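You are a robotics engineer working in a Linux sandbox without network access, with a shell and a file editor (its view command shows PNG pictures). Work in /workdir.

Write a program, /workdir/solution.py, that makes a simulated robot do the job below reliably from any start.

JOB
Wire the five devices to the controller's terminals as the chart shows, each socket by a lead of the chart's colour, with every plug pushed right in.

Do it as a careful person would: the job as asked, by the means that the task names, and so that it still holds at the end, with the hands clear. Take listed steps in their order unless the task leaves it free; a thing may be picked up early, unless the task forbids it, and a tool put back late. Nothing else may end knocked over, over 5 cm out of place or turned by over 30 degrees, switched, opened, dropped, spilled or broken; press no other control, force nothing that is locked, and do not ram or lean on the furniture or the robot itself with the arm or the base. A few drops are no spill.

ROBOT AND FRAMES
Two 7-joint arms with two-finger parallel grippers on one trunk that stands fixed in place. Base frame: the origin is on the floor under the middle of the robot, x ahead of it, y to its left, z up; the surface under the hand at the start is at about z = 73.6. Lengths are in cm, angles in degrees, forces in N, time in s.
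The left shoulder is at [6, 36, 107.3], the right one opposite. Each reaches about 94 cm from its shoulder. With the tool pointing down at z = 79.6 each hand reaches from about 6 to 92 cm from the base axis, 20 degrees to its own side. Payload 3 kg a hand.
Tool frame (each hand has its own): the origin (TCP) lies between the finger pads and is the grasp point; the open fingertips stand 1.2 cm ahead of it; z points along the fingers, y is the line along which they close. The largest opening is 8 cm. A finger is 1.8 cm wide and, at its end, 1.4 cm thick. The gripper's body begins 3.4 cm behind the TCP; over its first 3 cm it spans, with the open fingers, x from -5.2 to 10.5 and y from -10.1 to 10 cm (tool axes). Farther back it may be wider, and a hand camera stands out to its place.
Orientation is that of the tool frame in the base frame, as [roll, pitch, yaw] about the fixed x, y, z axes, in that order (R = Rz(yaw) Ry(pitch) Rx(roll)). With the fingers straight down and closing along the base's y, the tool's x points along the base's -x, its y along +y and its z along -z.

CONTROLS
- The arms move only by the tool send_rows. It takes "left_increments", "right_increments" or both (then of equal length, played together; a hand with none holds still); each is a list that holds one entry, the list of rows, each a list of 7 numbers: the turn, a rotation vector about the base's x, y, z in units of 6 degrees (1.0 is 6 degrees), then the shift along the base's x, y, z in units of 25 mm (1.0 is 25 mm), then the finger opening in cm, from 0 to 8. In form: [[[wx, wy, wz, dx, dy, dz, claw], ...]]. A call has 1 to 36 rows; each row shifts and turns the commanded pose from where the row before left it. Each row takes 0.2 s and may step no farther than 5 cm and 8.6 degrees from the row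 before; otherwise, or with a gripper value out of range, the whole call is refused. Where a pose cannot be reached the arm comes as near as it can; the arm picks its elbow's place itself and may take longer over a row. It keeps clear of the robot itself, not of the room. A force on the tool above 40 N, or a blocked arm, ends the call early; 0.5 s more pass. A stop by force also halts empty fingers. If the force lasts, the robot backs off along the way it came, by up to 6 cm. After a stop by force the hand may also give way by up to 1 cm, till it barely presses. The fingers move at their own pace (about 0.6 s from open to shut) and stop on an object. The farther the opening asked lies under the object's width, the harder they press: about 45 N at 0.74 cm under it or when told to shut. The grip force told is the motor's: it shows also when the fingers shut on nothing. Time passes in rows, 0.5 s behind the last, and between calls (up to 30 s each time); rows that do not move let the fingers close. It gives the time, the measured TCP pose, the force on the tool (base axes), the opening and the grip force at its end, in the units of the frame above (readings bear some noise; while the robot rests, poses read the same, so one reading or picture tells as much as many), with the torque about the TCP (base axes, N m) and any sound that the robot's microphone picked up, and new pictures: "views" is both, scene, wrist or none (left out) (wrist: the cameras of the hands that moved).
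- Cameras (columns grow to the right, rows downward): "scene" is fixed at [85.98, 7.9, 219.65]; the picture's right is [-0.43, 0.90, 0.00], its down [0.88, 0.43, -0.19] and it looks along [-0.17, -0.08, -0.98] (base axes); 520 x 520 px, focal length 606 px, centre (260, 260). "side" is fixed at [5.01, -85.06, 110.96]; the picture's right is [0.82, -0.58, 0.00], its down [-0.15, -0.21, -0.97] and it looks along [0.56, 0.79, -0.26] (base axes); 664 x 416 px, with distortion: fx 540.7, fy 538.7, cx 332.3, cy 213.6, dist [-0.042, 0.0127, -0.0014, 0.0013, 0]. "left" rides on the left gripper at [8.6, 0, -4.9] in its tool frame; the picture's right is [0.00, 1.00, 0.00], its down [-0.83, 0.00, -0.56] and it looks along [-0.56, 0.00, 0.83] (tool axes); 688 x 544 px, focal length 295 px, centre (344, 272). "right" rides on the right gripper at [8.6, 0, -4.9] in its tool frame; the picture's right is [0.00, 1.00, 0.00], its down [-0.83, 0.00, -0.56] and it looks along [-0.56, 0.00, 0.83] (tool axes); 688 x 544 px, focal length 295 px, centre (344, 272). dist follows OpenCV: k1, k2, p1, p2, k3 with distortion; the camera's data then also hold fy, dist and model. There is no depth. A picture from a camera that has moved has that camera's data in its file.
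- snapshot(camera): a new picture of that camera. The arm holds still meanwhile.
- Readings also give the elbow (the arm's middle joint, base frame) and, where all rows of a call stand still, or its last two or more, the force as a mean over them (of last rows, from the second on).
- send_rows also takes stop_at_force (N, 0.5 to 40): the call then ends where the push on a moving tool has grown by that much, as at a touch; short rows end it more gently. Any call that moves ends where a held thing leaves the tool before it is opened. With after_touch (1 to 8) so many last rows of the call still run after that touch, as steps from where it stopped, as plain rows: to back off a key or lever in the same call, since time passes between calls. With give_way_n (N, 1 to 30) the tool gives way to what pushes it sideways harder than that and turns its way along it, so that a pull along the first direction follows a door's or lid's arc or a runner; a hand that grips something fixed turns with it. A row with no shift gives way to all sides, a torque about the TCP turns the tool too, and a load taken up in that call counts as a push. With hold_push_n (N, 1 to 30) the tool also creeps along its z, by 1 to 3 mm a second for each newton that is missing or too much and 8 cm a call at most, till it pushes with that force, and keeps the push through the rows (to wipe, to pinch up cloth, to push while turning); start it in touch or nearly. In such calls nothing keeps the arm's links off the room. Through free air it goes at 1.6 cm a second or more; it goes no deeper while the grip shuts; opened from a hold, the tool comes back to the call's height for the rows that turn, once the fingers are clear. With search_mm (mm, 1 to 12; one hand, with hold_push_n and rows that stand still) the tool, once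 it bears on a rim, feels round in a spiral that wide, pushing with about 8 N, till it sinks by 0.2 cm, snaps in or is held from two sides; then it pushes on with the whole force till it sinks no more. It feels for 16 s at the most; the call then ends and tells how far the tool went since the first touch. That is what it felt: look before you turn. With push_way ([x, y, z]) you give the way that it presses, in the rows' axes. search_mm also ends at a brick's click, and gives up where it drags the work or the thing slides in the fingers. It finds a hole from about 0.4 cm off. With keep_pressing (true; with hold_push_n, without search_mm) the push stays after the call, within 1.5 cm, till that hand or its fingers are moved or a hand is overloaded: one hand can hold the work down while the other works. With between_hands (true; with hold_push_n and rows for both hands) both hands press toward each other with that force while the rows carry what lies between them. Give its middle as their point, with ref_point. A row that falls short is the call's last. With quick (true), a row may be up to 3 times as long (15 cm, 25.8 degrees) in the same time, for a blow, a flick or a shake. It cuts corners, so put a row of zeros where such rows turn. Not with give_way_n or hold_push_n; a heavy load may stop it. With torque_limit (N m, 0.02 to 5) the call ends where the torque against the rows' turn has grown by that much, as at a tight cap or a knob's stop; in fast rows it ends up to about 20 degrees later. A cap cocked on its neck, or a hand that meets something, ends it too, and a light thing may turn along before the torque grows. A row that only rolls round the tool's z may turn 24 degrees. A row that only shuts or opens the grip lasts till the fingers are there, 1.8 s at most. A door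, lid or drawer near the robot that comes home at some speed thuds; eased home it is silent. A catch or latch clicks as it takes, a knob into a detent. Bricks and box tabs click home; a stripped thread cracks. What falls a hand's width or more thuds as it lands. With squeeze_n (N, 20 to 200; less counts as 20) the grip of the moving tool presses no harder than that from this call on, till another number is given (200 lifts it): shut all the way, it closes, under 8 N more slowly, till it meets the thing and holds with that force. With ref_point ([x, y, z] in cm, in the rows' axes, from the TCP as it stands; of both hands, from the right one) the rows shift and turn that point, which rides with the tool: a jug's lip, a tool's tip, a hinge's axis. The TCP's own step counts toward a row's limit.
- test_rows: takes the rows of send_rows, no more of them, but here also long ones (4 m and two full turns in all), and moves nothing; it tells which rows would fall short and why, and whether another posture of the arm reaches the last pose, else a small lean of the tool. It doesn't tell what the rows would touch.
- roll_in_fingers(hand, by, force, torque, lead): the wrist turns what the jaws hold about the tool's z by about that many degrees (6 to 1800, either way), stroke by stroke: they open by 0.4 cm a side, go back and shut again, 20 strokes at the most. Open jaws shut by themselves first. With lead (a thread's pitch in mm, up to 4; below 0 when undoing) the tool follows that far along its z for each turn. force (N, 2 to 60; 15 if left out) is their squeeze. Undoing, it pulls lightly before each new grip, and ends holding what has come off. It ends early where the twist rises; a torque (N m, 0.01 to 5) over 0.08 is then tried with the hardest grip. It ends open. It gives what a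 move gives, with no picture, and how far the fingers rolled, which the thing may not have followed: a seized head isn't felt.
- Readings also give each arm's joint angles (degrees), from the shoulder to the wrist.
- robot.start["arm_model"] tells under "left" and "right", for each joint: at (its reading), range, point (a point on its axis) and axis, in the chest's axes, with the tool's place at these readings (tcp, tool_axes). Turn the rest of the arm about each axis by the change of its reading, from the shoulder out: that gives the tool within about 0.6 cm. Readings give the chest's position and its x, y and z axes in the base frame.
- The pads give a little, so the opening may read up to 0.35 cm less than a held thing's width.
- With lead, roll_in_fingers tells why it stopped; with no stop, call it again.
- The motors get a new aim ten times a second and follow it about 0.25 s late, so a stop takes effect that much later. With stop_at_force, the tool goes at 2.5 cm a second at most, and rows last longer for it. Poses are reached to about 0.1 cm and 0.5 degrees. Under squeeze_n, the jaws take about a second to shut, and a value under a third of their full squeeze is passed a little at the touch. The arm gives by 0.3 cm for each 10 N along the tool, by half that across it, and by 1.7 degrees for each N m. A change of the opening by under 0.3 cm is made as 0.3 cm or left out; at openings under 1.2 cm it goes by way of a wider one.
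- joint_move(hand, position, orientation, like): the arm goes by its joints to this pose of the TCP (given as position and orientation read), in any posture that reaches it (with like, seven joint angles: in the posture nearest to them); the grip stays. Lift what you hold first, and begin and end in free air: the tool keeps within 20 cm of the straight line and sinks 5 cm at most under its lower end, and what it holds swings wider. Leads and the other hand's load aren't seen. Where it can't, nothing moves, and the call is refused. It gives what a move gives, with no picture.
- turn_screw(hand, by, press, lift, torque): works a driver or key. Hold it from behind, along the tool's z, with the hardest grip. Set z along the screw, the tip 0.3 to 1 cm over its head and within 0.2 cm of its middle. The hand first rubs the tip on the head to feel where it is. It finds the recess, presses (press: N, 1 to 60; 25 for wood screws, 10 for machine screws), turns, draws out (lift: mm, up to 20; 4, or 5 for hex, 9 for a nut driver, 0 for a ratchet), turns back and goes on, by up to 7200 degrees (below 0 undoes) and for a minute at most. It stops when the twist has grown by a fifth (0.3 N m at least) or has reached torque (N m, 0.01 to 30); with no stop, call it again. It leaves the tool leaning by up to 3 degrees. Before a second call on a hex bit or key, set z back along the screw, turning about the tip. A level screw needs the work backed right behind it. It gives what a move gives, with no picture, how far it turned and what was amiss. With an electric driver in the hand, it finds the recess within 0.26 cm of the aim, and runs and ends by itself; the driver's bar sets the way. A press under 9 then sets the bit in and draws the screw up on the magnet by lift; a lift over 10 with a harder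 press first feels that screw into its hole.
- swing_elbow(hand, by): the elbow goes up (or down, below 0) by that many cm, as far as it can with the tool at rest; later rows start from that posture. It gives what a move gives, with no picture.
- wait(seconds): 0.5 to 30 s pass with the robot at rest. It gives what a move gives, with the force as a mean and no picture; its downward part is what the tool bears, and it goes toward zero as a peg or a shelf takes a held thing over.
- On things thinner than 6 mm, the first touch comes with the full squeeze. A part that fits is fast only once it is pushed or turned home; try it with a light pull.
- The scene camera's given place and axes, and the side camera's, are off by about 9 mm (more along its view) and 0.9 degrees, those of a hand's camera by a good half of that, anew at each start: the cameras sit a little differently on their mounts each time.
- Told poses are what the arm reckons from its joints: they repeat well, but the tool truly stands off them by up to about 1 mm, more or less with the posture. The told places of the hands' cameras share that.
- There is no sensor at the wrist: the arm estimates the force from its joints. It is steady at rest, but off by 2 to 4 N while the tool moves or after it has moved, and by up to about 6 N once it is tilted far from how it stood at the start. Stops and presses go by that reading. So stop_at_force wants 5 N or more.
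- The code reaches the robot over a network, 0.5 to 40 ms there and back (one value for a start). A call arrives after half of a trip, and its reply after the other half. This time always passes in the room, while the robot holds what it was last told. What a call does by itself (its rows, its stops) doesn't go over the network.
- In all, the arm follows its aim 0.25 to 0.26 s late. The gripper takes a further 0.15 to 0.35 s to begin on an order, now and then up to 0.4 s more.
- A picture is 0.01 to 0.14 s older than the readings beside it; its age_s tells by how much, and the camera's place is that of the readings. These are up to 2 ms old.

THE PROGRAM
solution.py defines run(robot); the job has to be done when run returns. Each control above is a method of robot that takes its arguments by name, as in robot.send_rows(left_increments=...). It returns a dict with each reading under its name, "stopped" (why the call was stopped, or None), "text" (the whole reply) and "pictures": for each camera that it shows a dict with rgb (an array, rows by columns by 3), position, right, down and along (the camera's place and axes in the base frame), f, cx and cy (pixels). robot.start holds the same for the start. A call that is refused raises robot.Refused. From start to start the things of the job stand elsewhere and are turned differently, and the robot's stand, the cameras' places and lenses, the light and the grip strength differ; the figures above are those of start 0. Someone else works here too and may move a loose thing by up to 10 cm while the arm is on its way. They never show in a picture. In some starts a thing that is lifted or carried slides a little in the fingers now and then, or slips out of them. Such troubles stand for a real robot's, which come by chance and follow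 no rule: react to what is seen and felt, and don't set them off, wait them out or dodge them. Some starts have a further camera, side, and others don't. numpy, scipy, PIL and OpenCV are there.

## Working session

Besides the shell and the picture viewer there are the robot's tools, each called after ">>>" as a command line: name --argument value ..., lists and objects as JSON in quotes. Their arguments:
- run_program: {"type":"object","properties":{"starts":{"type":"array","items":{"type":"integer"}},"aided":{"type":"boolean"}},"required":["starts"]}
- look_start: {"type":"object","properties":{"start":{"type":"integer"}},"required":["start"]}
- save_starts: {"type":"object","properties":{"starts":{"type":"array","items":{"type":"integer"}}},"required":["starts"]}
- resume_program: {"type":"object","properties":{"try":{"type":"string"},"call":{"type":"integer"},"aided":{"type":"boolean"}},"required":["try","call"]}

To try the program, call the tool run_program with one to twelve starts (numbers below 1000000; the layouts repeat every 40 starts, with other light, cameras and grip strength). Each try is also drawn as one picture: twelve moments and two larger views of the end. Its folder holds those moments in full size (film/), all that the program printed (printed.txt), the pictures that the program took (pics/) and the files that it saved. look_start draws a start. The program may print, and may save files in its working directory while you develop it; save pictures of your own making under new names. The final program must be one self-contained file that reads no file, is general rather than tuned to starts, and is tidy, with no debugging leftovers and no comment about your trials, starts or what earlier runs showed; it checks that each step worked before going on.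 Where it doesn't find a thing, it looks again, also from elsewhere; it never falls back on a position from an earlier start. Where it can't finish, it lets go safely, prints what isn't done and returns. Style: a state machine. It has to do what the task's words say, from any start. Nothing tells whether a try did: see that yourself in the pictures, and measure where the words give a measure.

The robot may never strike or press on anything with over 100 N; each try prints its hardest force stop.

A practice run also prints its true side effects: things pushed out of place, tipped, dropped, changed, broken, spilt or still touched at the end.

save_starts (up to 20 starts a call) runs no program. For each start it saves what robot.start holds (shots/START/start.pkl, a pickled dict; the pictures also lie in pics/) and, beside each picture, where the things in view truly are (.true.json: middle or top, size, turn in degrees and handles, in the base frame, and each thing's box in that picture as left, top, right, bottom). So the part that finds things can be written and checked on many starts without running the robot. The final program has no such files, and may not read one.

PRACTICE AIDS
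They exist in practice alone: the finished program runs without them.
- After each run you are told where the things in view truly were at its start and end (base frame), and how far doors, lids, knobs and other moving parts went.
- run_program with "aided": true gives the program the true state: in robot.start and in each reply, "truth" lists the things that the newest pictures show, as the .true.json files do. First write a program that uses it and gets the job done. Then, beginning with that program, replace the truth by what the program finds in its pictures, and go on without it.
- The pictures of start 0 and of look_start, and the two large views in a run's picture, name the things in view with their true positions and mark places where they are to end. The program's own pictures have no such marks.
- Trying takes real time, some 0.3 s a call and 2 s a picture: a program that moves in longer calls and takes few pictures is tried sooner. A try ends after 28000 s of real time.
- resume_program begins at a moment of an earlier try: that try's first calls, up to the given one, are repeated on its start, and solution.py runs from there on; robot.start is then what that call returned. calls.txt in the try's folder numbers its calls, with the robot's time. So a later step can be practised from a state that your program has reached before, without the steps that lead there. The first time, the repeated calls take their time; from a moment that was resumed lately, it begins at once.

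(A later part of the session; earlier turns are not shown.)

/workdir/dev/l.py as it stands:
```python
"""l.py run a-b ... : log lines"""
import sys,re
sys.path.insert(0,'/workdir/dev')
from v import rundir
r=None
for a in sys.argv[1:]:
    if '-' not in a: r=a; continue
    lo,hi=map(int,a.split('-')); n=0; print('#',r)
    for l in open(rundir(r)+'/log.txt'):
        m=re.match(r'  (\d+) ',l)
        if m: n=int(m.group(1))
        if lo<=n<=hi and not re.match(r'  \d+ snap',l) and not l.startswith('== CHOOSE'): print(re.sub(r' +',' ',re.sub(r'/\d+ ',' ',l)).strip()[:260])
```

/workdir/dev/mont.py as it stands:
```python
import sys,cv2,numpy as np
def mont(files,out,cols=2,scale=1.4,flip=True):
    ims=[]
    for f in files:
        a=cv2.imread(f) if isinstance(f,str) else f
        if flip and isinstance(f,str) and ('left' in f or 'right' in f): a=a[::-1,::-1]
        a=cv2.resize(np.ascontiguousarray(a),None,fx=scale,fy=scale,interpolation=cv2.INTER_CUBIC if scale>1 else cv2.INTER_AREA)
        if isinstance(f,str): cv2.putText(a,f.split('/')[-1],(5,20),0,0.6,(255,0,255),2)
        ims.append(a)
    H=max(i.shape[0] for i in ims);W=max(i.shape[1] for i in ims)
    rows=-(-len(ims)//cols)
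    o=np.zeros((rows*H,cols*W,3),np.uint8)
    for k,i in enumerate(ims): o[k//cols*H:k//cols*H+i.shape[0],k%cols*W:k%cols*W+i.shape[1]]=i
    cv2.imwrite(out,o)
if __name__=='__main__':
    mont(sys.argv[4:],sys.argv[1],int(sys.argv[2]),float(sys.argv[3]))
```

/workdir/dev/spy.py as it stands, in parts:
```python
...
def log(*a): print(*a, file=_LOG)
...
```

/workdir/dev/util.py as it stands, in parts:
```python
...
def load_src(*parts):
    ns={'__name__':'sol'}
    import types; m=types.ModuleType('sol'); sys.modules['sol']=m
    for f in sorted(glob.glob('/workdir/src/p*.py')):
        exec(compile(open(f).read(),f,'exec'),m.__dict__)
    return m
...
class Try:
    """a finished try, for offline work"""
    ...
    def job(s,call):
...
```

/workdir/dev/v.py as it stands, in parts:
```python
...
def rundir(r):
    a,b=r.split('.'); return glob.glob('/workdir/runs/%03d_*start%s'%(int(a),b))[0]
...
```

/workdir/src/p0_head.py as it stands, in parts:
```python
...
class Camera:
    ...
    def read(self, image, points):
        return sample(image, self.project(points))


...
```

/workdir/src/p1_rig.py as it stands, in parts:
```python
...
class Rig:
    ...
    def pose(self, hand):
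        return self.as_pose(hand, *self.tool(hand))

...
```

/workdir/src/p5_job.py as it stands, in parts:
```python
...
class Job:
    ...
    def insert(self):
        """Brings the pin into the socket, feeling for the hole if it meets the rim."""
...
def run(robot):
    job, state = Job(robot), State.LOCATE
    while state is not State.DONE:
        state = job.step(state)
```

```bash
cd /workdir && cat > dev/pu.py <<'EOF'
"""pu.py run... : pushes"""
import sys,re,glob,numpy as np
sys.path.insert(0,'/workdir/dev')
from v import rundir
only=[a[2:] for a in sys.argv if a.startswith('-s')]
for r in [a for a in sys.argv[1:] if a[0]!='-']:
  for d in ([rundir(r)] if '.' in r else sorted(glob.glob('/workdir/runs/%03d_*'%int(r)))):
    print('#',d.split('/')[-1]); t=open(d+'/log.txt').read()
    for m in re.finditer(r'== (PRESS|PUSH_FROM_BEHIND) (\w+) try \d+ short (\S+)\n((?:  .*\n)+)',t):
        if only and m[1][:2] not in only: continue
        rows=re.findall(r'  (\d+) \S+ (\w)\[(.*?)\] y(\S+) t(\S+) F\[(.*?)\] w(\S+)(.*)',m[4])
        if m[1]!='PRESS': rows=rows[2:]
        if not rows: continue
        P=np.array([[float(x) for x in r[2].split()] for r in rows]); F=np.array([[int(x) for x in r[5].split()] for r in rows])
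        print(m[1][:2],m[2],rows[0][0],rows[0][1],'w'+rows[0][6],'t'+rows[0][4],'x%.2f z%.2f'%(P[0,0],P[0,2]),' '.join('%d/%d,%d,%d%s'%(round(100*(p[0]-P[0,0])),-f[0],f[1],f[2],'*' if 'snap' in r[7] else '') for p,f,r in list(zip(P,F,rows))[:-1][:8]),'dz%.2f'%(P[-1,2]-P[0,2]))
EOF
python3 dev/pu.py 14.10 | cut -c1-170
```

```text
# 014_start10
PR D0 62 l w1.12 t-0.0 x-1.95 z3.91  dz0.00
PR T0 81 l w1.15 t-3.0 x4.39 z10.86 0/14,3,3 22/16,2,3* dz0.02
PR D1 103 r w1.15 t-1.1 x-2.13 z4.02 0/13,-5,3 7/20,-8,5 11/22,-7,6 13/25,-6,5 20/27,-7,4 21/30,-6,4 dz-0.05
PU D1 112 r w1.15 t0.5 x-3.87 z3.77 0/0,-1,-1 -1/10,-2,1 7/16,-3,2 20/20,-3,2 47/17,-4,1 68/17,-4,0 89/19,-4,0* dz-0.17
PR T2 140 r w1.15 t-0.3 x4.22 z10.85 0/11,-5,3 21/13,-4,4 46/15,-7,3* dz-0.03
PU D2 166 l w0.60 t9.9 x-4.98 z3.61 0/1,-1,-1 15/11,0,-1 30/15,0,0 57/15,0,0* dz-0.09
PR T4 190 r w1.15 t-0.0 x4.07 z10.82 0/12,-2,1 20/16,-5,3 48/15,-3,2* dz-0.01
PR D3 214 r w1.15 t-0.8 x-1.83 z4.00  dz0.00
PR T7 235 r w1.15 t-0.4 x4.16 z10.85 0/12,-3,2 16/17,-3,3 44/16,-4,3* dz0.01
PU D4 265 l w0.57 t9.8 x-5.14 z3.62 0/-1,0,0 24/9,1,2 30/18,3,3 31/24,3,4 31/27,4,5 31/31,5,4 dz-0.17
PU D4 289 l w0.62 t9.5 x-5.17 z3.58 0/3,0,-2 31/9,1,0 45/17,2,0 50/22,4,2 51/26,5,3 52/29,5,4 52/32,5,4 dz0.06
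PU D4 314 l w0.62 t9.5 x-5.20 z3.63 0/5,-1,1 28/5,-1,1 36/17,3,2 37/25,3,4 37/29,5,6 37/30,5,4 dz-0.06
PU D4 337 l w1.18 t10.3 x-5.05 z3.57 0/0,-1,-2 30/7,-2,-1 39/16,0,0 58/19,0,1 73/20,1,2 96/18,1,0 135/11,1,-1 157/18,2,0 dz-0.08
PU D4 363 l w0.62 t9.9 x-5.13 z3.63 0/3,-1,1 27/10,0,1 37/18,2,3 38/22,3,3 39/30,5,5 39/29,5,5 dz-0.02
PU D4 386 l w0.65 t9.8 x-5.26 z3.61 0/6,1,-1 32/8,0,-1 32/20,2,2 32/27,4,4 33/29,4,3 dz0.05
PU D4 409 l w1.15 t10.4 x-5.04 z3.62 0/0,0,-2 8/12,1,-1 8/23,3,2 9/25,3,3 9/30,5,4 dz-0.18
PU D4 431 l w1.18 t9.9 x-5.05 z3.66 0/1,-1,1 36/5,-1,1 60/8,1,0 74/17,2,1 90/18,2,2 124/16,2,1 143/17,3,1 157/19,3,2 dz-0.17
PU D4 457 l w1.15 t10.0 x-5.09 z3.68 0/0,-1,0 26/11,1,2 26/21,3,4 27/27,3,5 27/30,5,4 dz-0.02
PU D4 479 l w0.62 t9.9 x-5.19 z3.60 0/3,1,-1 29/10,2,-1 34/21,4,2 34/25,5,3 35/30,4,3 35/29,4,3 dz-0.09
PU D4 503 l w1.18 t9.7 x-5.01 z3.59 0/0,1,-1 20/8,1,-1 32/14,2,0 62/16,1,0 106/15,1,2 118/15,2,0 139/19,3,2 151/21,3,1 dz-0.11
PU D4 528 l w1.18 t10.1 x-5.04 z3.61 0/0,-1,0 34/6,-2,-1 50/15,0,0 65/18,1,1 83/19,1,1 106/18,1,1 140/17,2,1 151/17,1,1 dz-0.10
PU D4 554 l w1.18 t10.0 x-5.04 z3.65 0/1,1,0 39/7,2,1 55/13,2,1 63/20,2,3 82/20,3,1 98/19,3,1 128/19,3,1 147/20,3,1 dz-0.14
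PU D4 581 l w0.62 t10.2 x-5.18 z3.59 0/2,0,2 31/9,0,2 38/19,2,4 39/26,3,4 39/29,5,5 40/30,5,4 dz0.01
PU D4 605 l w0.62 t9.5 x-5.16 z3.65 0/5,0,0 26/10,2,1 31/18,3,1 31/27,4,4 31/29,4,4 32/29,4,4 dz-0.10
PU D4 628 l w0.62 t9.9 x-5.20 z3.58 0/4,1,1 27/10,1,1 35/19,2,2 35/26,4,4 36/29,4,4 36/31,4,5 dz-0.02
PU D4 652 l w1.15 t9.8 x-5.02 z3.69 0/-1,-1,0 12/13,1,3 13/22,3,4 13/25,3,4 14/30,4,6 dz-0.08
PU D4 676 l w0.65 t9.7 x-5.15 z3.56 0/6,0,1 18/10,3,2 19/21,5,4 19/27,5,5 20/31,7,4 dz0.13
PU D4 698 l w1.15 t9.8 x-5.06 z3.63 0/1,-1,-2 33/5,0,-1 57/11,1,0 75/15,2,-1 105/15,2,-1 126/17,2,0 147/18,2,-1 161/20,3,0 dz-0.15
PU D4 724 l w0.65 t9.9 x-5.20 z3.64 0/3,0,0 25/10,0,2 32/20,2,2 33/25,3,4 35/31,5,5 35/31,5,5 dz-0.06
PU D4 748 l w0.65 t9.9 x-5.21 z3.63 0/4,1,0 29/10,2,1 44/19,3,3 44/26,4,3 44/29,4,3 45/29,4,3 dz-0.01
PU D4 771 l w1.18 t10.3 x-5.04 z3.56 0/-1,-1,1 28/5,0,0 40/15,1,2 62/17,1,2 84/16,2,2 112/17,2,0 139/16,2,1 158/19,2,1 dz-0.02
PU D4 797 l w0.62 t10.1 x-5.18 z3.65 0/6,1,-1 28/9,0,0 32/20,2,0 32/28,4,2 33/31,4,2 33/30,4,2 dz-0.05
PU D4 820 l w1.15 t9.9 x-5.17 z3.69 0/0,-2,-2 32/7,0,-2 47/14,1,-1 65/18,0,0 90/19,0,1* dz-0.11
PR T1 846 r w1.15 t-0.3 x4.02 z10.84 0/13,-5,2 11/18,-6,4 24/19,-7,2 47/19,-4,2* dz-0.02
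PR D5 870 l w1.15 t0.3 x-2.23 z3.96 0/11,5,3 35/10,4,3* dz0.01
PR T3 892 r w1.15 t-0.0 x4.22 z10.81 0/13,-4,2 33/14,-6,2 51/17,-5,3* dz0.00
PR D6 915 r w1.15 t-0.7 x-2.29 z3.99 0/13,-2,3 10/18,-5,5 18/21,-4,6 38/20,-2,3 56/21,-3,3* dz0.02
PR T5 940 r w1.15 t-1.4 x4.18 z10.87 0/13,-5,2 10/17,-5,3 37/17,-3,3* dz0.04
PU D7 1001 r w0.60 t9.8 x-5.01 z3.66 0/-1,-1,0 8/12,-1,2 17/18,-2,2 26/23,-2,3 48/23,-2,0 48/27,-4,4 71/23,-3,2* dz-0.04
PR T8 1028 r w1.15 t-0.1 x4.07 z10.84 0/14,-4,1 12/19,-4,3 37/19,-3,3 50/19,-5,1* dz0.02
PU D8 1058 r w0.57 t9.9 x-5.08 z3.61 0/-2,-1,0 14/9,-1,1 19/19,-1,2 23/25,-1,2 23/29,-3,5 35/27,-1,3 36/30,0,4 77/22,-1,2* dz-0.04
PR T6 1085 r w1.15 t-0.1 x4.21 z10.82 0/11,-4,2 26/12,-5,1 46/17,-5,3* dz0.01
PR D9 1147 r w1.15 t-0.2 x-2.44 z4.02 0/10,-3,1 24/14,-3,0 53/15,-3,0* dz-0.07
PR T9 1169 r w1.15 t-0.3 x4.10 z10.83 0/11,1,1 27/15,0,2 52/15,0,3* dz0.00
```

```bash
cd /workdir && cat > tmp/k1.py <<'EOF'
import sys; sys.path.insert(0,'dev')
from util import *
np.set_printoptions(suppress=True,precision=2,linewidth=200)
S=load_src(); T=Try(S,sys.argv[1]); j=T.job(100); A=j.bench.axes
for a in sys.argv[2:]:
    lo,hi=map(int,a.split('-')); cmd=np.zeros(3); p0=np.array(T.rep[lo-1][2][[h for h in S.HANDS if h+'_increments' in T.rep[lo][1]][0]+'_position'])
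    for n in range(lo,hi+1):
        name,k,r=T.rep[n]; h=[h for h in S.HANDS if h+'_increments' in k][0]
        cmd+=2.5*np.array(k[h+'_increments'][0])[:,3:6].sum(0)@A
        p=(np.array(r[h+'_position'])-p0)@A
        print(n,cmd,p,cmd-p,np.array(r[h+'_force'])@A,np.array(r[h+'_ft_torque'])@A)
    print()
EOF
python3 tmp/k1.py 14.10 266-270 103-109 1059-1065; python3 - <<'EOF'
import pickle
s=pickle.load(open('/workdir/shots/0/start.pkl','rb')); print(s['arm_model']['left'])
EOF
```

```text
266 [0.5 0.  0. ] [ 0.24 -0.09 -0.11] [0.26 0.09 0.11] [-8.8  1.   1.5] [-0.07 -0.06  0.02]
267 [ 0.86 -0.    0.  ] [ 0.3  -0.13 -0.15] [0.56 0.13 0.15] [-17.92   2.85   2.7 ] [ 0.02 -0.12  0.03]
268 [1.09 0.   0.  ] [ 0.31 -0.14 -0.17] [0.77 0.14 0.17] [-24.35   3.41   4.1 ] [-0.   -0.11  0.05]
269 [1.22 0.01 0.03] [ 0.31 -0.14 -0.17] [0.91 0.15 0.2 ] [-27.31   3.71   5.3 ] [ 0.02 -0.11  0.05]
270 [1.32 0.02 0.08] [ 0.31 -0.14 -0.17] [1.01 0.16 0.25] [-30.6    5.36   4.4 ] [ 0.05 -0.06  0.16]

103 [0.46 0.   0.  ] [0.01 0.   0.  ] [ 0.45 -0.    0.  ] [-13.17  -5.04   2.9 ] [ 0.19 -0.18 -0.12]
104 [ 0.75 -0.02  0.01] [ 0.08 -0.02 -0.01] [0.68 0.   0.02] [-19.58  -7.87   5.2 ] [ 0.24 -0.16 -0.13]
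105 [ 0.96 -0.07  0.05] [ 0.12 -0.02 -0.02] [ 0.84 -0.05  0.07] [-22.12  -7.16   5.8 ] [ 0.24 -0.14 -0.1 ]
106 [ 1.13 -0.11  0.11] [ 0.13 -0.03 -0.02] [ 1.   -0.08  0.13] [-25.03  -6.24   5.1 ] [ 0.26 -0.17 -0.08]
107 [ 1.26 -0.14  0.15] [ 0.21 -0.01 -0.03] [ 1.05 -0.13  0.18] [-27.12  -6.97   4.5 ] [ 0.22 -0.12  0.04]
108 [ 1.36 -0.18  0.19] [ 0.22 -0.01 -0.03] [ 1.14 -0.17  0.22] [-29.59  -6.14   4.4 ] [ 0.18 -0.16  0.05]
109 [ 1.22 -0.09  0.1 ] [ 0.24  0.01 -0.05] [ 0.98 -0.09  0.15] [-27.22  -6.99   5.2 ] [ 0.19 -0.18  0.04]

1059 [ 0.51 -0.    0.  ] [ 0.14 -0.05 -0.06] [0.38 0.05 0.06] [-9.05 -1.33  1.3 ] [0.24 0.18 0.03]
1060 [ 0.87 -0.    0.  ] [ 0.18 -0.07 -0.08] [0.69 0.07 0.08] [-18.99  -1.13   2.5 ] [0.23 0.1  0.03]
1061 [ 1.08 -0.    0.  ] [ 0.23 -0.09 -0.12] [0.86 0.09 0.12] [-25.05  -0.78   2.  ] [0.17 0.19 0.04]
1062 [ 1.21 -0.    0.  ] [ 0.23 -0.08 -0.12] [0.99 0.08 0.12] [-28.96  -3.3    4.9 ] [0.18 0.15 0.01]
1063 [ 1.28 -0.01  0.04] [ 0.35 -0.07 -0.03] [0.94 0.06 0.07] [-26.63  -1.07   2.8 ] [ 0.08  0.02 -0.01]
1064 [ 1.39 -0.01  0.05] [ 0.36 -0.08 -0.05] [1.03 0.07 0.1 ] [-29.95  -0.15   4.1 ] [0.09 0.03 0.  ]
1065 [ 1.45 -0.01  0.07] [ 0.77 -0.06 -0.03] [0.68 0.05 0.1 ] [-21.73  -1.29   2.  ] [ 0.26 -0.01 -0.09]

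{'at': [16.07, -1.48, 6.23, 118.06, 0.17, 63.43, 22.22], 'range': [[-164.0, 164.0], [-99.0, 99.0], [-164.0, 164.0], [6.0, 174.0], [-164.0, 164.0], [-33.0, 179.0], [-209.0, 119.0]], 'point': [[6.0, 36.0, 0.0], [6.0, 36.0, 0.0], [5.21, 36.23, 31.59], [12.84, 33.1, 31.8], [48.04, 18.7, 21.99], [48.04, 18.7, 21.99], [56.19, 15.37, 11.29]], 'axis': [[0.0, 0.0, -1.0], [0.2768, 0.9609, 0.0], [0.0249, -0.0072, -0.9997], [0.3793, 0.9253, 0.0028], [-0.8279, 0.3381, 0.4475], [0.3781, 0.9258, 0.0002], [0.0001, -0.0002, 1.0]], 'slides': [False, False, False, False, False, False, False], 'tcp': [56.19, 15.37, 1.29], 'tool_axes': [[-1.0, 0.0, 0.0001], [0.0, 1.0, 0.0002], [-0.0001, 0.0002, -1.0]]}
```

```bash
cd /workdir && cat > dev/j.py <<'EOF'
"""j.py run a-b: joints"""
import sys; sys.path.insert(0,'/workdir/dev')
from util import *
import re
np.set_printoptions(suppress=True,precision=0,linewidth=200)
S=load_src()
for a in sys.argv[1:]:
    if '-' not in a: T=Try(S,a); j=T.job(100); print('#',a,j.bench.values[:4]); continue
    lo,hi=map(int,a.split('-'))
    for n in range(lo,hi+1):
        if n not in T.rep: continue
        name,k,r=T.rep[n]
        if name in('snapshot','test_rows'): continue
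        for h in S.HANDS:
            if h+'_increments' in k or k.get('hand')==h:
                j.rig.reply=r; p=j.rig.pose(h)
                print(n,h[0],p.place,'y%.0f t%.0f'%(p.yaw,p.tilt),np.array(r[h+'_joint angles']).round().astype(int),'el',np.array(r[h+'_elbow']).round().astype(int),' '.join(l[:150] for l in r['text'].split('\n') if 'reach' in l or 'limit' in l))
EOF
python3 dev/j.py 14.1 298-307 406-415 14.8 80-90 14.6 187-193 14.23 689-695 14.4 803-809 14.20 162-170
```

```text
# 14.1 [56.  2. 73. 10.]
299 l [ 9. 30.  8.] y-143 t15 [ -35   32   36  123  -11   41 -126] el [ 27  45 130] 
301 l [ 9. 30.  3.] y-142 t15 [ -32   39   32  121  -15   38 -124] el [ 30  46 128] 
302 l [ 9. 30.  1.] y-142 t15 [ -31   42   30  120  -16   36 -123] el [ 31  46 126] 
303 l [ 9. 30.  1.] y-142 t16 [ -31   42   30  120  -16   36 -124] el [ 31  46 126] 
304 l [-11.  -5.  36.] y1 t-0 [ -4   7  52 110  -6  66  62] el [ 15  30 138] 
305 l [-10. -14.  36.] y28 t-0 [ -6  59  91  86 -59  93 119] el [ 34  31 124] left hand out of reach, approached as far as the arm can: row 4 (row 4: the arm would meet the other arm; short by 0.8 cm and 2.0 degrees)
306 l [-10. -14.  36.] y28 t-0 [ -6  59  91  86 -59  93 119] el [ 34  31 124] left hand out of reach, approached as far as the arm can: row 1 (row 1: the arm would meet the other arm; short by 2.6 cm and 0.0 degrees)
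307 l [-11. -11.  18.] y-15 t0 [-15  76  88 106 -77  84  84] el [ 38  36 114] 
407 l [-12.  34.   8.] y-82 t-0 [-10   1  15 170  -4   9 -63] el [ 15  35 139] 
409 l [-12.  34.   3.] y-80 t0 [  1  14  -1 167 -20  -1 -50] el [ 22  36 136] 
410 l [-12.  34.   1.] y-81 t-0 [  6  20  -5 165 -20  -5 -50] el [ 25  35 134] 
411 l [-12.  34.   1.] y-81 t-0 [  6  20  -5 165 -20  -5 -50] el [ 25  35 134] 
412 l [-21.  39.   2.] y-81 t0 [ -25   20    5  161 -128    2   37] el [ 23  43 134] 
413 l [-21.  39.   2.] y-81 t0 [ -24   20    5  161 -128    2   37] el [ 23  43 134] 
414 l [-21.  39.   9.] y-81 t0 [  50   12  -63  160 -140  -18   58] el [ 18  33 137] 
415 l [-21.  39.  15.] y-81 t-0 [ 106   12 -115  158 -158  -29   80] el [ 12  31 139] left hand out of reach, approached as far as the arm can: row 2 (row 2: the arm would meet the robot's body; short by 1.8 cm and 0.0 degrees)
# 14.8 [ 56. -16.  73.  -9.]
80 l [-10.  52.  26.] y-0 t-0 [-74 -18  72 137  23  52 -27] el [ 11  27 138] 
82 r [-12. -18.   8.] y71 t-0 [ 100  -26 -109  158  -64   28  -12] el [ 16 -51 134] 
84 r [-11. -18.   3.] y71 t-0 [ 115  -34 -126  153  -79   27   -1] el [ 21 -53 131] 
85 r [-12. -18.   1.] y70 t-0 [ 119  -37 -131  151  -85   27    4] el [ 23 -53 129] 
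86 r [-12. -18.   1.] y70 t-0 [ 119  -37 -131  151  -85   27    4] el [ 23 -53 129] 
87 r [-15. -17.   2.] y71 t0 [ 118  -33 -129  156  -86   25    8] el [ 22 -52 131] 
88 r [-15. -17.   2.] y71 t0 [ 118  -33 -129  156  -86   25    8] el [ 22 -52 131] 
89 r [-15. -17.   9.] y71 t0 [ 85 -57 -98 162 -86  56   1] el [ 12 -64 124] 
90 r [-15. -17.   9.] y71 t0 [ 85 -57 -98 162 -86  56   1] el [ 12 -64 124] right hand out of reach, approached as far as the arm can: row 1 (row 1: the arm would meet the robot's body; short by 3.8 cm and 0.0 degrees)
# 14.6 [54. -8. 73. 10.]
188 l [ 5. 27.  8.] y-55 t-0 [-109  -33  132  132   47   33  -59] el [ 19  18 131] 
190 l [ 5. 27.  3.] y-56 t0 [-115  -39  140  130   55   30  -65] el [ 21  16 128] 
191 l [ 5. 27.  1.] y-56 t-0 [-117  -42  142  128   58   29  -67] el [ 22  15 126] 
192 l [ 5. 27.  1.] y-56 t-0 [-117  -42  142  129   58   29  -67] el [ 22  15 126] 
193 l [-12.   3.  36.] y3 t-0 [-86  -1 136 115   1  64  62] el [ 11  29 139] left hand out of reach, approached as far as the arm can: row 29 (row 29: the arm would meet the other arm; short by 1.0 cm and 2.0 degrees)
# 14.23 [ 63. -16.  73. -11.]
690 l [-7. 27.  8.] y-69 t15 [-115  -42  136  116   66   43 -104] el [ 22  16 127] 
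692 l [-7. 27.  3.] y-69 t15 [-118  -47  140  113   73   41 -108] el [ 24  14 124] 
693 l [-7. 27.  1.] y-69 t15 [-119  -50  142  112   75   40 -110] el [ 24  14 123] 
694 l [-7. 27.  1.] y-69 t15 [-119  -50  142  112   75   40 -110] el [ 24  14 123] 
695 l [-21. -15.  36.] y28 t0 [-103  -32  158   72   12   78   73] el [ 14  14 130] left hand out of reach, approached as far as the arm can: row 33 (row 33: the arm would meet the other arm; short by 0.9 cm and 2.0 degrees)
# 14.4 [59. -8. 75. -3.]
804 l [-3. 29.  8.] y-91 t15 [-27  28  39 132  -4  25 -82] el [ 26  41 132] 
806 l [-3. 29.  3.] y-91 t15 [-22  34  33 130  -9  20 -80] el [ 29  41 130] 
807 l [-3. 29.  1.] y-91 t15 [-20  37  31 130 -10  17 -80] el [ 31  41 128] 
808 l [-3. 29.  1.] y-91 t15 [-20  37  31 130 -10  17 -80] el [ 31  41 128] 
809 l [-16.  -7.  36.] y6 t0 [ -7  30  74  96 -30  76  76] el [ 25  30 133] left hand out of reach, approached as far as the arm can: row 32 (row 32: the arm would meet the other arm; short by 1.8 cm and 3.0 degrees)
# 14.20 [60. 24. 74. 14.]
162 r [-10. -52.  25.] y0 t-0 [-16   9  23 121  -5  52  -4] el [ 19 -36 137] 
164 r [-10. -52.  26.] y-0 t-0 [-16   9  23 120  -4  52  -4] el [ 19 -36 137] 
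166 l [-13. -14.   8.] y122 t-0 [-116  -26  152  130   26   29 -209] el [ 19  19 133] 
168 l [-13. -14.   5.] y115 t1 [-128  -29  164  129   17   24 -209] el [ 22  20 131] left hand out of reach, approached as far as the arm can: row 2 (row 2: joint 3, 7 at its end (1 is at the shoulder); short by 1.3 cm and 3.0 degrees)
169 l [-13. -14.   4.] y115 t1 [-128  -30  164  129   17   25 -209] el [ 22  20 131] left hand out of reach, approached as far as the arm can: row 2 (row 2: joint 3, 7 at its end (1 is at the shoulder); short by 0.7 cm and 1.0 degrees)
170 l [-13. -14.   4.] y115 t1 [-128  -30  164  129   17   25 -209] el [ 22  20 131] 
```

```bash
cd /workdir && cat > tmp/k2.py <<'EOF'
import sys; sys.path.insert(0,'dev')
from util import *
S=load_src()
for r,n in (('14.6',193),('14.23',695),('14.4',809),('14.1',305),('14.10',1126)):
    T=Try(S,r); x=T.rep[n][2]
    print(r,*[(h[0],np.round(x[h+'_position']).tolist(),np.round(x[h+'_elbow']).tolist(),np.round(x[h+'_joint angles']).astype(int).tolist()) for h in S.HANDS],sep='\n  ')
print(x['text'][-900:], x['stopped'])
EOF
python3 tmp/k2.py; python3 dev/l.py 14.6 180-194 | cut -c1-120
```

```text
14.6
  ('l', [42.0, -7.0, 109.0], [11.0, 29.0, 139.0], [-86, -1, 136, 115, 1, 64, 62])
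  ('r', [53.0, -61.0, 99.0], [29.0, -19.0, 123.0], [-127, -63, 84, 123, 63, 80, -79])
14.23
  ('l', [40.0, -27.0, 109.0], [14.0, 14.0, 130.0], [-103, -32, 158, 72, 12, 78, 73])
  ('r', [43.0, -65.0, 99.0], [15.0, -32.0, 138.0], [-107, -18, 68, 138, 22, 51, -43])
14.4
  ('l', [43.0, -14.0, 111.0], [25.0, 30.0, 133.0], [-7, 30, 74, 96, -30, 76, 76])
  ('r', [46.0, -59.0, 101.0], [23.0, -18.0, 128.0], [-115, -53, 76, 135, 54, 73, -67])
14.1
  ('l', [48.0, -14.0, 109.0], [34.0, 31.0, 124.0], [-6, 59, 91, 86, -59, 93, 119])
  ('r', [55.0, -51.0, 99.0], [25.0, -14.0, 122.0], [-114, -65, 81, 126, 65, 82, -71])
14.10
  ('l', [43.0, -34.0, 101.0], [21.0, 8.0, 114.0], [-102, -77, 95, 26, 80, 99, 67])
  ('r', [38.0, -63.0, 101.0], [-7.0, -52.0, 133.0], [-152, 42, 114, 144, -43, 64, 6])
clock: 1762.8
left_position: [43.49, -33.84, 100.59]
left_orientation: [-179.9, 0.1, -163.7]
left_force: [0.0, -0.5, 0.9]
left_ft_torque: [0.18, -0.01, -0.29]
left_width: 1.15
left_finger_force: 37.1
left_joint angles: [-102.3, -77.1, 95.3, 26.3, 79.5, 99.1, 67.4]
left_elbow: [20.6, 7.5, 113.6]
left hand out of reach, approached as far as the arm can: row 8 (row 8: the arm is stretched; short by 2.5 cm and 0.0 degrees)
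right_position: [37.64, -63.44, 100.77]
right_orientation: [179.8, -0.1, 165.9]
right_force: [0.8, -1.9, -1.3]
right_ft_torque: [0.24, 0.16, 0.02]
right_width: 1.95
right_finger_force: 0.0
right_joint angles: [-151.9, 42.5, 114.3, 144.4, -43.0, 64.1, 6.0]
right_elbow: [-7.09, -51.51, 132.89]
left joints allow a turn about the tool's z of: [280.0, -50.0]
chest position: [0.02, -0.01, 107.28]
chest axes: [[1.0, 0.0, 0.0], [0.0, 1.0, 0.0], [0.0, 0.0, 1.0]] None
# 14.6
180 292.2 r[ 4.42 1.75 10.33] y0 t-0.3 F[-11 -1 4] w1.11 heard: snap | stops so far: 1, the hardest at 40 N
181 292.9 r[ 4.43 1.75 10.33] y0 t-0.3 F[-5 0 2] w1.11 stops so far: 1, the hardest at 40 N
== RELEASE T4 try 1 short 0.01
182 294.2 r[ 4.43 1.75 10.33] y0 t-0.3 F[-1 -1 2] w2.02 stops so far: 1, the hardest at 40 N
183 295.7 r[ 4.49 1.69 17.35] y0 t-0.3 F[ 2 -1 0] w2.02 stops so far: 1, the hardest at 40 N
== CLEAR D3 try 1
184 298.9 r[ -9.98 -52.09 26.13] y0 t-0.3 F[ 1 -1 1] w2.02 stops so far: 1, the hardest at 40 N
185 302.2 l[-4.71 -1.81 22.43] y0 t-21.0 F[ 0 2 -1] w1.97 stops so far: 1, the hardest at 40 N
== FIND_LEAD D3 try 1
== GRASP D3 try 1 left cost 13.03 [ 4.73 26.84 1.23] y-55 t0 blue None
188 307.2 l[ 4.76 26.92 8.24] y-55 t-0.0 F[1 0 0] w2.77 stops so far: 1, the hardest at 40 N
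FIT blue [ 4.82 26.63 0.64] y-55.7 p0.1 d [ 0.08 -0.05 0.05] dy-0.4 dp-0.1 [0.97 0. 0.99 0. ] c12
190 309.2 l[ 4.57 26.89 3.38] y-56 t0.1 F[1 0 0] w1.97 stops so far: 1, the hardest at 40 N
191 311.5 l[ 4.6 26.95 1.25] y-56 t-0.2 F[-1 -3 3] w2.02 stops so far: 1, the hardest at 40 N
192 312.6 l[ 4.55 27.06 1.26] y-56 t-0.1 F[-1 -1 4] w1.11 stops so far: 1, the hardest at 40 N
== CARRY D3 try 1 left cost 1.25 [ 4.59 26.97 1.23] y-56 t-0 blue None
193 319.2 l[-11.59 3.12 35.86] y3 t-0.2 F[1 0 1] w1.11 left hand out of reach, approached as far as the arm can: row 29 
Traceback (most recent call last):
File "solution.py", line 1742, in run
state = j.step(state)
File "solution.py", line 1247, in step
return getattr(self, state.name.lower())()
~~~~~~~~~~~~~~~~~~~~~~~~~~~~~~~~~^^
File "solution.py", line 1536, in carry
arrived = (rig.move(hand, *path[:-1], speed=CARRYING) and hand in self.hands()
~~~~~~~~^^^^^^^^^^^^^^^^^^^^^^^^^^^^^^^^^^
File "solution.py", line 346, in move
return self.move_both({hand: path}, **options)
~~~~~~~~~~~~~~^^^^^^^^^^^^^^^^^^^^^^^^^
File "solution.py", line 339, in move_both
self.send(rows, **options)
~~~~~~~~~^^^^^^^^^^^^^^^^^
File "solution.py", line 319, in send
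self.reply = self.robot.send_rows(**increments, **options)
~~~~~~~~~~~~~~~~~~~~^^^^^^^^^^^^^^^^^^^^^^^^^
File "solution.py", line 1692, in call
r = getattr(s._r, name)(**k)
~~~~~~~~~~~~^^
Refused: row 1 steps farther than a row can; nothing moved
```

```bash
cd /workdir && python3 dev/l.py 14.2 141-200 | sed 's/stops so far.*//' | cut -c1-170; python3 dev/v.py 14.2 3 0.9 crop=100,120,600,544 82 156 166 176 187 190
```

```text
# 14.2
141 209.8 l[-4.4 12.76 3.58] y0 t-0.1 F[-16 3 5] w0.57
142 210.6 l[-4.4 12.75 3.56] y0 t-0.5 F[-24 2 5] w0.57
143 211.3 l[-4.39 12.74 3.56] y0 t-0.6 F[-29 3 7] w0.57
144 212.0 l[-4.39 12.75 3.57] y0 t-0.6 F[0 0 1] w0.57
== UNPLUG D1 try 1
145 213.4 l[-4.39 12.75 3.57] y0 t-0.6 F[0 0 1] w1.98
146 214.9 l[-4.31 12.67 10.55] y0 t-0.3 F[ 1 0 -2] w1.98
147 216.9 l[-2. 12.81 10.55] y-0 t-0.1 F[2 1 1] w1.98
148 218.0 l[-2.05 12.9 5.75] y0 t0.3 F[0 0 0] w1.98
149 219.5 l[-1.97 12.74 3.65] y0 t-0.3 F[ 0 -1 2] w1.98
150 225.3 l[-1.99 12.76 3.6 ] y-0 t-0.3 F[-2 -2 2] w1.22
151 228.6 l[-5.08 12.78 4.18] y0 t0.7 F[-34 2 6] w0.68 STOP the force on the tool passed its limit at 58 N (the readings are from after the stop) 
== CARRY D1 try 1 left cost 0.00 [-1.99 12.85 3.58] y0 t0 yellow None
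152 231.6 l[-3.77 13.98 19.9 ] y1 t0.8 F[ 7 4 -11] w0.19 STOP the force on the tool passed its limit at 51 N (the readings are from after the stop) 
153 234.3 l[-3.63 14.19 19.72] y1 t0.8 F[ 1 -1 1] w1.98 
154 235.9 l[-3.84 13.74 27.07] y1 t1.2 F[2 0 0] w1.98 
== CLEAR D1 try 2
155 237.4 l[-4.92 5.47 22.69] y0 t-20.8 F[1 0 0] w1.98 
== FIND_LEAD D1 try 2
== TUG D1 try 2 left cost 13.33 [-11.44 18.41 1.2 ] y-30 t0 yellow [ 0. 19. 0.]
158 242.8 l[-11.42 18.36 8.23] y-31 t0.3 F[1 1 1] w2.39 
160 244.8 l[-12.32 17.73 3.37] y-31 t-0.3 F[0 0 0] w2.39 
161 246.4 l[-12.29 17.66 1.28] y-31 t0.1 F[ 1 -1 1] w2.39 
162 247.7 l[-12.28 17.66 1.28] y-31 t0.1 F[1 0 1] w0.00 
163 249.1 l[-12.28 17.66 1.28] y-31 t0.1 F[ 1 -1 1] w2.01 
164 250.6 l[-12.3 17.66 8.24] y-31 t0.1 F[ 1 0 -1] w2.01 
== CLEAR D1 try 3
165 253.1 l[-4.76 5.83 22.3 ] y-0 t-21.0 F[0 1 0] w2.01 
== FIND_LEAD D1 try 3
== TUG D1 try 3 left cost 13.52 [-12.32 18.9 1.2 ] y-35 t0 yellow [ 0. 19. 0.]
168 258.5 l[-12.3 18.9 8.18] y-35 t-0.2 F[0 1 0] w2.39 
170 260.5 l[-12.85 17.69 3.43] y-27 t0.2 F[0 1 1] w2.09 
171 262.1 l[-12.66 17.72 1.26] y-27 t0.2 F[0 0 3] w2.09 
172 263.4 l[-12.63 17.73 1.26] y-27 t0.1 F[1 0 4] w0.00 
173 264.8 l[-12.64 17.82 1.27] y-27 t0.1 F[1 2 4] w1.98 
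174 266.3 l[-12.7 17.76 8.17] y-27 t0.2 F[ 1 0 -2] w2.01 
== CLEAR D1 try 4
175 268.6 l[-4.76 5.69 22.21] y-0 t-21.0 F[1 1 1] w2.01 
== FIND_LEAD D1 try 4
== TUG D1 try 4 left cost 13.59 [-13.09 19.57 1.2 ] y-39 t0 yellow [ 0. 19. 0.]
178 274.3 l[-13.05 19.64 8.23] y-39 t-0.2 F[1 1 0] w2.01 
180 276.2 l[-13.33 17.68 3.35] y-24 t0.2 F[0 1 1] w1.71 
181 277.8 l[-13.23 17.75 1.28] y-24 t-0.0 F[1 1 0] w1.71 
182 279.1 l[-13.23 17.75 1.28] y-24 t-0.0 F[1 1 0] w0.30 
183 282.1 l[-11.81 20.86 3.01] y-25 t0.2 F[ 7 -6 0] w0.30 STOP the force on the tool passed its limit at 46 N (the readings are from after the stop) 
184 284.7 l[-11.64 20.67 3.09] y-25 t0.1 F[1 0 0] w2.01 
185 286.3 l[-11.9 21.02 9.94] y-25 t0.1 F[ 1 0 -3] w2.01 
== CLEAR D1 try 5
186 288.6 l[-4.98 6.23 22.12] y0 t-21.1 F[ 1 1 -3] w1.98 
== FIND_LEAD D1 try 5
== TUG D1 try 5 left cost 17.40 [-5.62 23.95 1.26] y70 t-15 yellow [-12.5 21.65 0. ]
189 294.7 l[-5.56 23.95 8.38] y70 t-15.0 F[0 0 0] w1.67 
== CLEAR D1 try 6
191 299.4 l[-4.68 5.87 22.22] y0 t-20.7 F[0 1 0] w1.67 
== FIND_LEAD D1 try 6
== TUG D1 try 6 left cost 15.27 [-9.88 21.59 1.2 ] y-54 t0 yellow [ 0. 19. 0.]
194 304.9 l[-9.88 21.64 8.21] y-54 t-0.1 F[1 0 0] w1.98 
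== CLEAR D1 try 7
196 309.1 l[-4.74 5.8 22.44] y0 t-20.9 F[1 1 1] w1.98 
== FIND_LEAD D1 try 7
== TUG D1 try 7 left cost 15.48 [-10.53 22.45 1.2 ] y-48 t0 yellow [ 0. 19. 0.]
199 314.3 l[-10.52 22.48 8.15] y-48 t-0.1 F[2 1 2] w1.60 
== CLEAR D1 try 8
```

View /workdir/tmp/m.png

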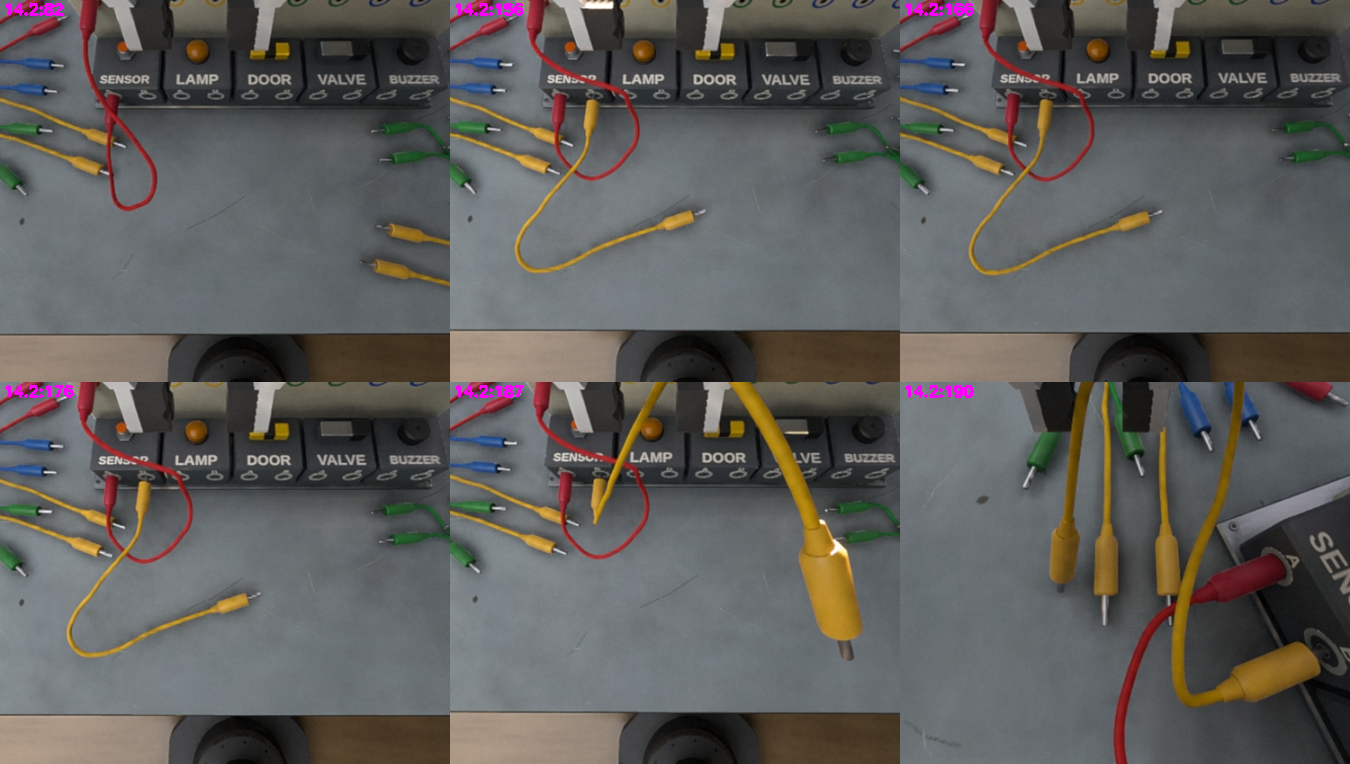

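```bash
cd /workdir && sed -i "s/print(re.sub(r' +',' ',re.sub(r'\/\\\\d+ ',' ',l))/print(re.sub(r' +',' ',re.sub(r'\/\\\\d+ |\\\\|? stops so far.*',' ',l))/" dev/l.py && python3 dev/l.py 14.2 409-430 14.7 424-445 14.20 525-562 | cut -c1-150; python3 dev/v.py 14.2 3 0.65 409 422 426 14.7:424 428 14.20:522 528 541 556
```

```text
# 14.2
== FIND_LEAD D5 try 1
410 670.4 r[-10.01 -52.08 26.01] y-0 t0.2 F[0 0 1] w2.01
== TUG D5 try 1 left cost 14.36 [-5.37 24.8 1.2 ] y70 t0 yellow [-12.5 21.65 0. ]
412 674.5 l[-5.29 24.78 8.19] y70 t-0.2 F[2 0 1] w2.01
414 677.0 l[-5.62 23.96 3.43] y70 t-15.1 F[1 1 0] w1.52
415 678.5 l[-5.66 23.98 1.44] y70 t-14.7 F[ 1 -1 3] w1.52
416 679.9 l[-5.69 24.01 1.43] y70 t-14.6 F[-1 0 4] w0.27
417 685.2 l[-18.2 45.52 1.7 ] y70 t-15.4 F[2 1 0] w0.27
418 686.9 l[-18.19 45.52 1.71] y70 t-15.4 F[2 1 0] w1.98
419 688.5 l[-17.52 47.24 8.5 ] y70 t-15.3 F[ 1 0 -1] w1.98
== CLEAR D5 try 2
420 691.4 l[-9.9 51.97 26.03] y0 t-0.2 F[0 2 0] w1.98
421 694.4 r[-4.67 -8.89 22.31] y0 t-20.8 F[ 0 -2 1] w2.01
== FIND_LEAD D5 try 2
423 700.0 r[ -9.95 -51.82 26.05] y0 t-0.2 F[ 1 -1 2] w2.01
== TUG D5 try 2 left cost 13.96 [-8.12 21.57 1.2 ] y-64 t0 yellow [ 3.62 13.52 0. ]
425 703.2 l[-8.02 21.5 8.23] y-64 t0.1 F[2 1 0] w2.36
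== CLEAR D5 try 3
427 707.2 l[-10.01 52.03 26.04] y0 t-0.0 F[2 0 0] w2.36
428 710.9 r[-4.59 -8.7 22.32] y-0 t-20.8 F[ 0 -1 1] w2.01
== FIND_LEAD D5 try 3
430 716.0 r[-10.04 -52.1 26.02] y0 t-0.4 F[1 0 1] w2.01
== TUG D5 try 3 left cost 13.57 [-7.63 20.39 1.2 ] y-65 t0 yellow [ 3.62 13.52 0. ]
# 14.7
425 696.9 l[-10.07 52.03 25.93] y-0 t-0.1 F[-1 1 -1] w2.03
== TUG D5 try 1 right cost 17.91 [ 6. -28.76 1.2 ] y98 t0 yellow [-4.95 -4.95 0. ]
427 701.0 r[ 5.95 -28.7 8.26] y99 t-0.0 F[-1 1 1] w2.03
== CLEAR D5 try 2
429 706.1 r[-4.69 -8.8 22.27] y0 t-20.8 F[1 1 0] w2.03
== FIND_LEAD D5 try 2
431 708.4 r[ -2.72 -24.04 22.38] y-0 t-21.0 F[0 0 0] w2.03
433 710.5 r[ 6.03 -32.04 30.03] y0 t-0.2 F[0 1 1] w2.03
435 713.2 r[-10.06 -51.96 26. ] y0 t-0.2 F[1 1 1] w2.03
436 715.5 l[-2.74 23.94 22.36] y0 t-21.0 F[-1 0 -2] w2.03
438 717.7 l[ 5.99 32.06 29.95] y0 t0.1 F[-2 0 -2] w2.03
440 719.9 l[-10.04 51.91 26.01] y-0 t0.2 F[ 0 -1 0] w2.03
== TUG D5 try 2 right cost 17.83 [ 5.99 -27.37 1.2 ] y81 t0 yellow [-7. 0. 0.]
442 723.5 r[ 5.88 -27.32 8.14] y81 t0.1 F[-1 0 1] w1.53
== CLEAR D5 try 3
444 728.3 r[-4.74 -8.75 22.44] y-0 t-21.0 F[ 1 1 -1] w1.53
== FIND_LEAD D5 try 3
# 14.20
== TUG D5 try 1 left cost 15.01 [-11.28 21.92 1.2 ] y-3 t0 yellow [12.5 21.65 0. ]
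527 836.5 l[-11.31 21.98 8.23] y-3 t-0.1 F[ 1 -2 0] w1.43
== CLEAR D5 try 2
529 839.2 l[-9.93 52.01 26.03] y-0 t-0.1 F[ 0 -3 1] w1.43
530 842.1 r[-6.21 -9.75 22.23] y-0 t-20.9 F[-1 1 1] w1.95
== FIND_LEAD D5 try 2
532 845.3 r[ -2.72 -23.96 22.44] y-0 t-21.0 F[0 1 1] w1.95
534 847.5 r[ 5.98 -32.07 30.02] y0 t-0.0 F[0 2 1] w1.95
536 850.5 r[ -9.94 -51.8 25.96] y0 t-0.0 F[0 0 2] w1.95
537 853.6 l[-2.58 24.01 22.39] y0 t-21.1 F[-2 -2 0] w1.43
== TUG D5 try 2 left cost 26.20 [-11.5 21.9 1.2] y2 t0 yellow [ 9.5 16.45 0. ]
540 856.8 l[-11.56 21.94 8.2 ] y2 t0.3 F[ 0 -2 0] w1.43
== CLEAR D5 try 3
542 859.6 l[-9.99 51.99 26.1 ] y0 t-0.3 F[-1 -2 0] w1.43
543 863.3 r[-6.18 -9.62 22.3 ] y0 t-20.9 F[-1 0 1] w1.95
== FIND_LEAD D5 try 3
545 866.4 r[ -2.72 -23.99 22.31] y0 t-21.1 F[-1 0 1] w1.95
547 868.6 r[ 6.02 -32.02 29.95] y-0 t-0.0 F[-1 0 1] w1.95
549 870.8 r[-10. -52.04 26.03] y0 t0.1 F[0 1 2] w1.95
550 873.1 l[-2.72 23.91 22.41] y-0 t-21.3 F[ 1 -2 0] w1.43
552 876.5 l[ 5.93 31.97 30.02] y-0 t0.1 F[ 0 -2 1] w1.43
== TUG D5 try 3 left cost 13.48 [-11.2 21.92 1.2 ] y-6 t0 yellow [-1.81 6.76 0. ]
555 880.1 l[-11.17 21.91 8.21] y-6 t0.1 F[ 0 -2 0] w1.43
557 881.9 l[-11.19 19.44 3.33] y-22 t-0.2 F[ 0 -2 1] w1.43
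558 883.5 l[-11.22 19.45 1.3 ] y-22 t-0.1 F[-1 -3 4] w1.43
559 884.8 l[-11.21 19.54 1.31] y-22 t-0.1 F[0 0 4] w0.00
560 886.0 l[-11.3 19.36 1.31] y-22 t-0.1 F[ 1 -2 1] w1.99 STOP the force on the tool passed its limit at 40 N (the readings are from after the stop)
561 887.5 l[-11.34 19.36 8.32] y-22 t-0.0 F[ 0 -2 -2] w1.99
== CLEAR D5 try 4
562 890.0 l[-9.89 52.09 26.02] y-0 t-0.3 F[-1 -2 0] w1.99
```

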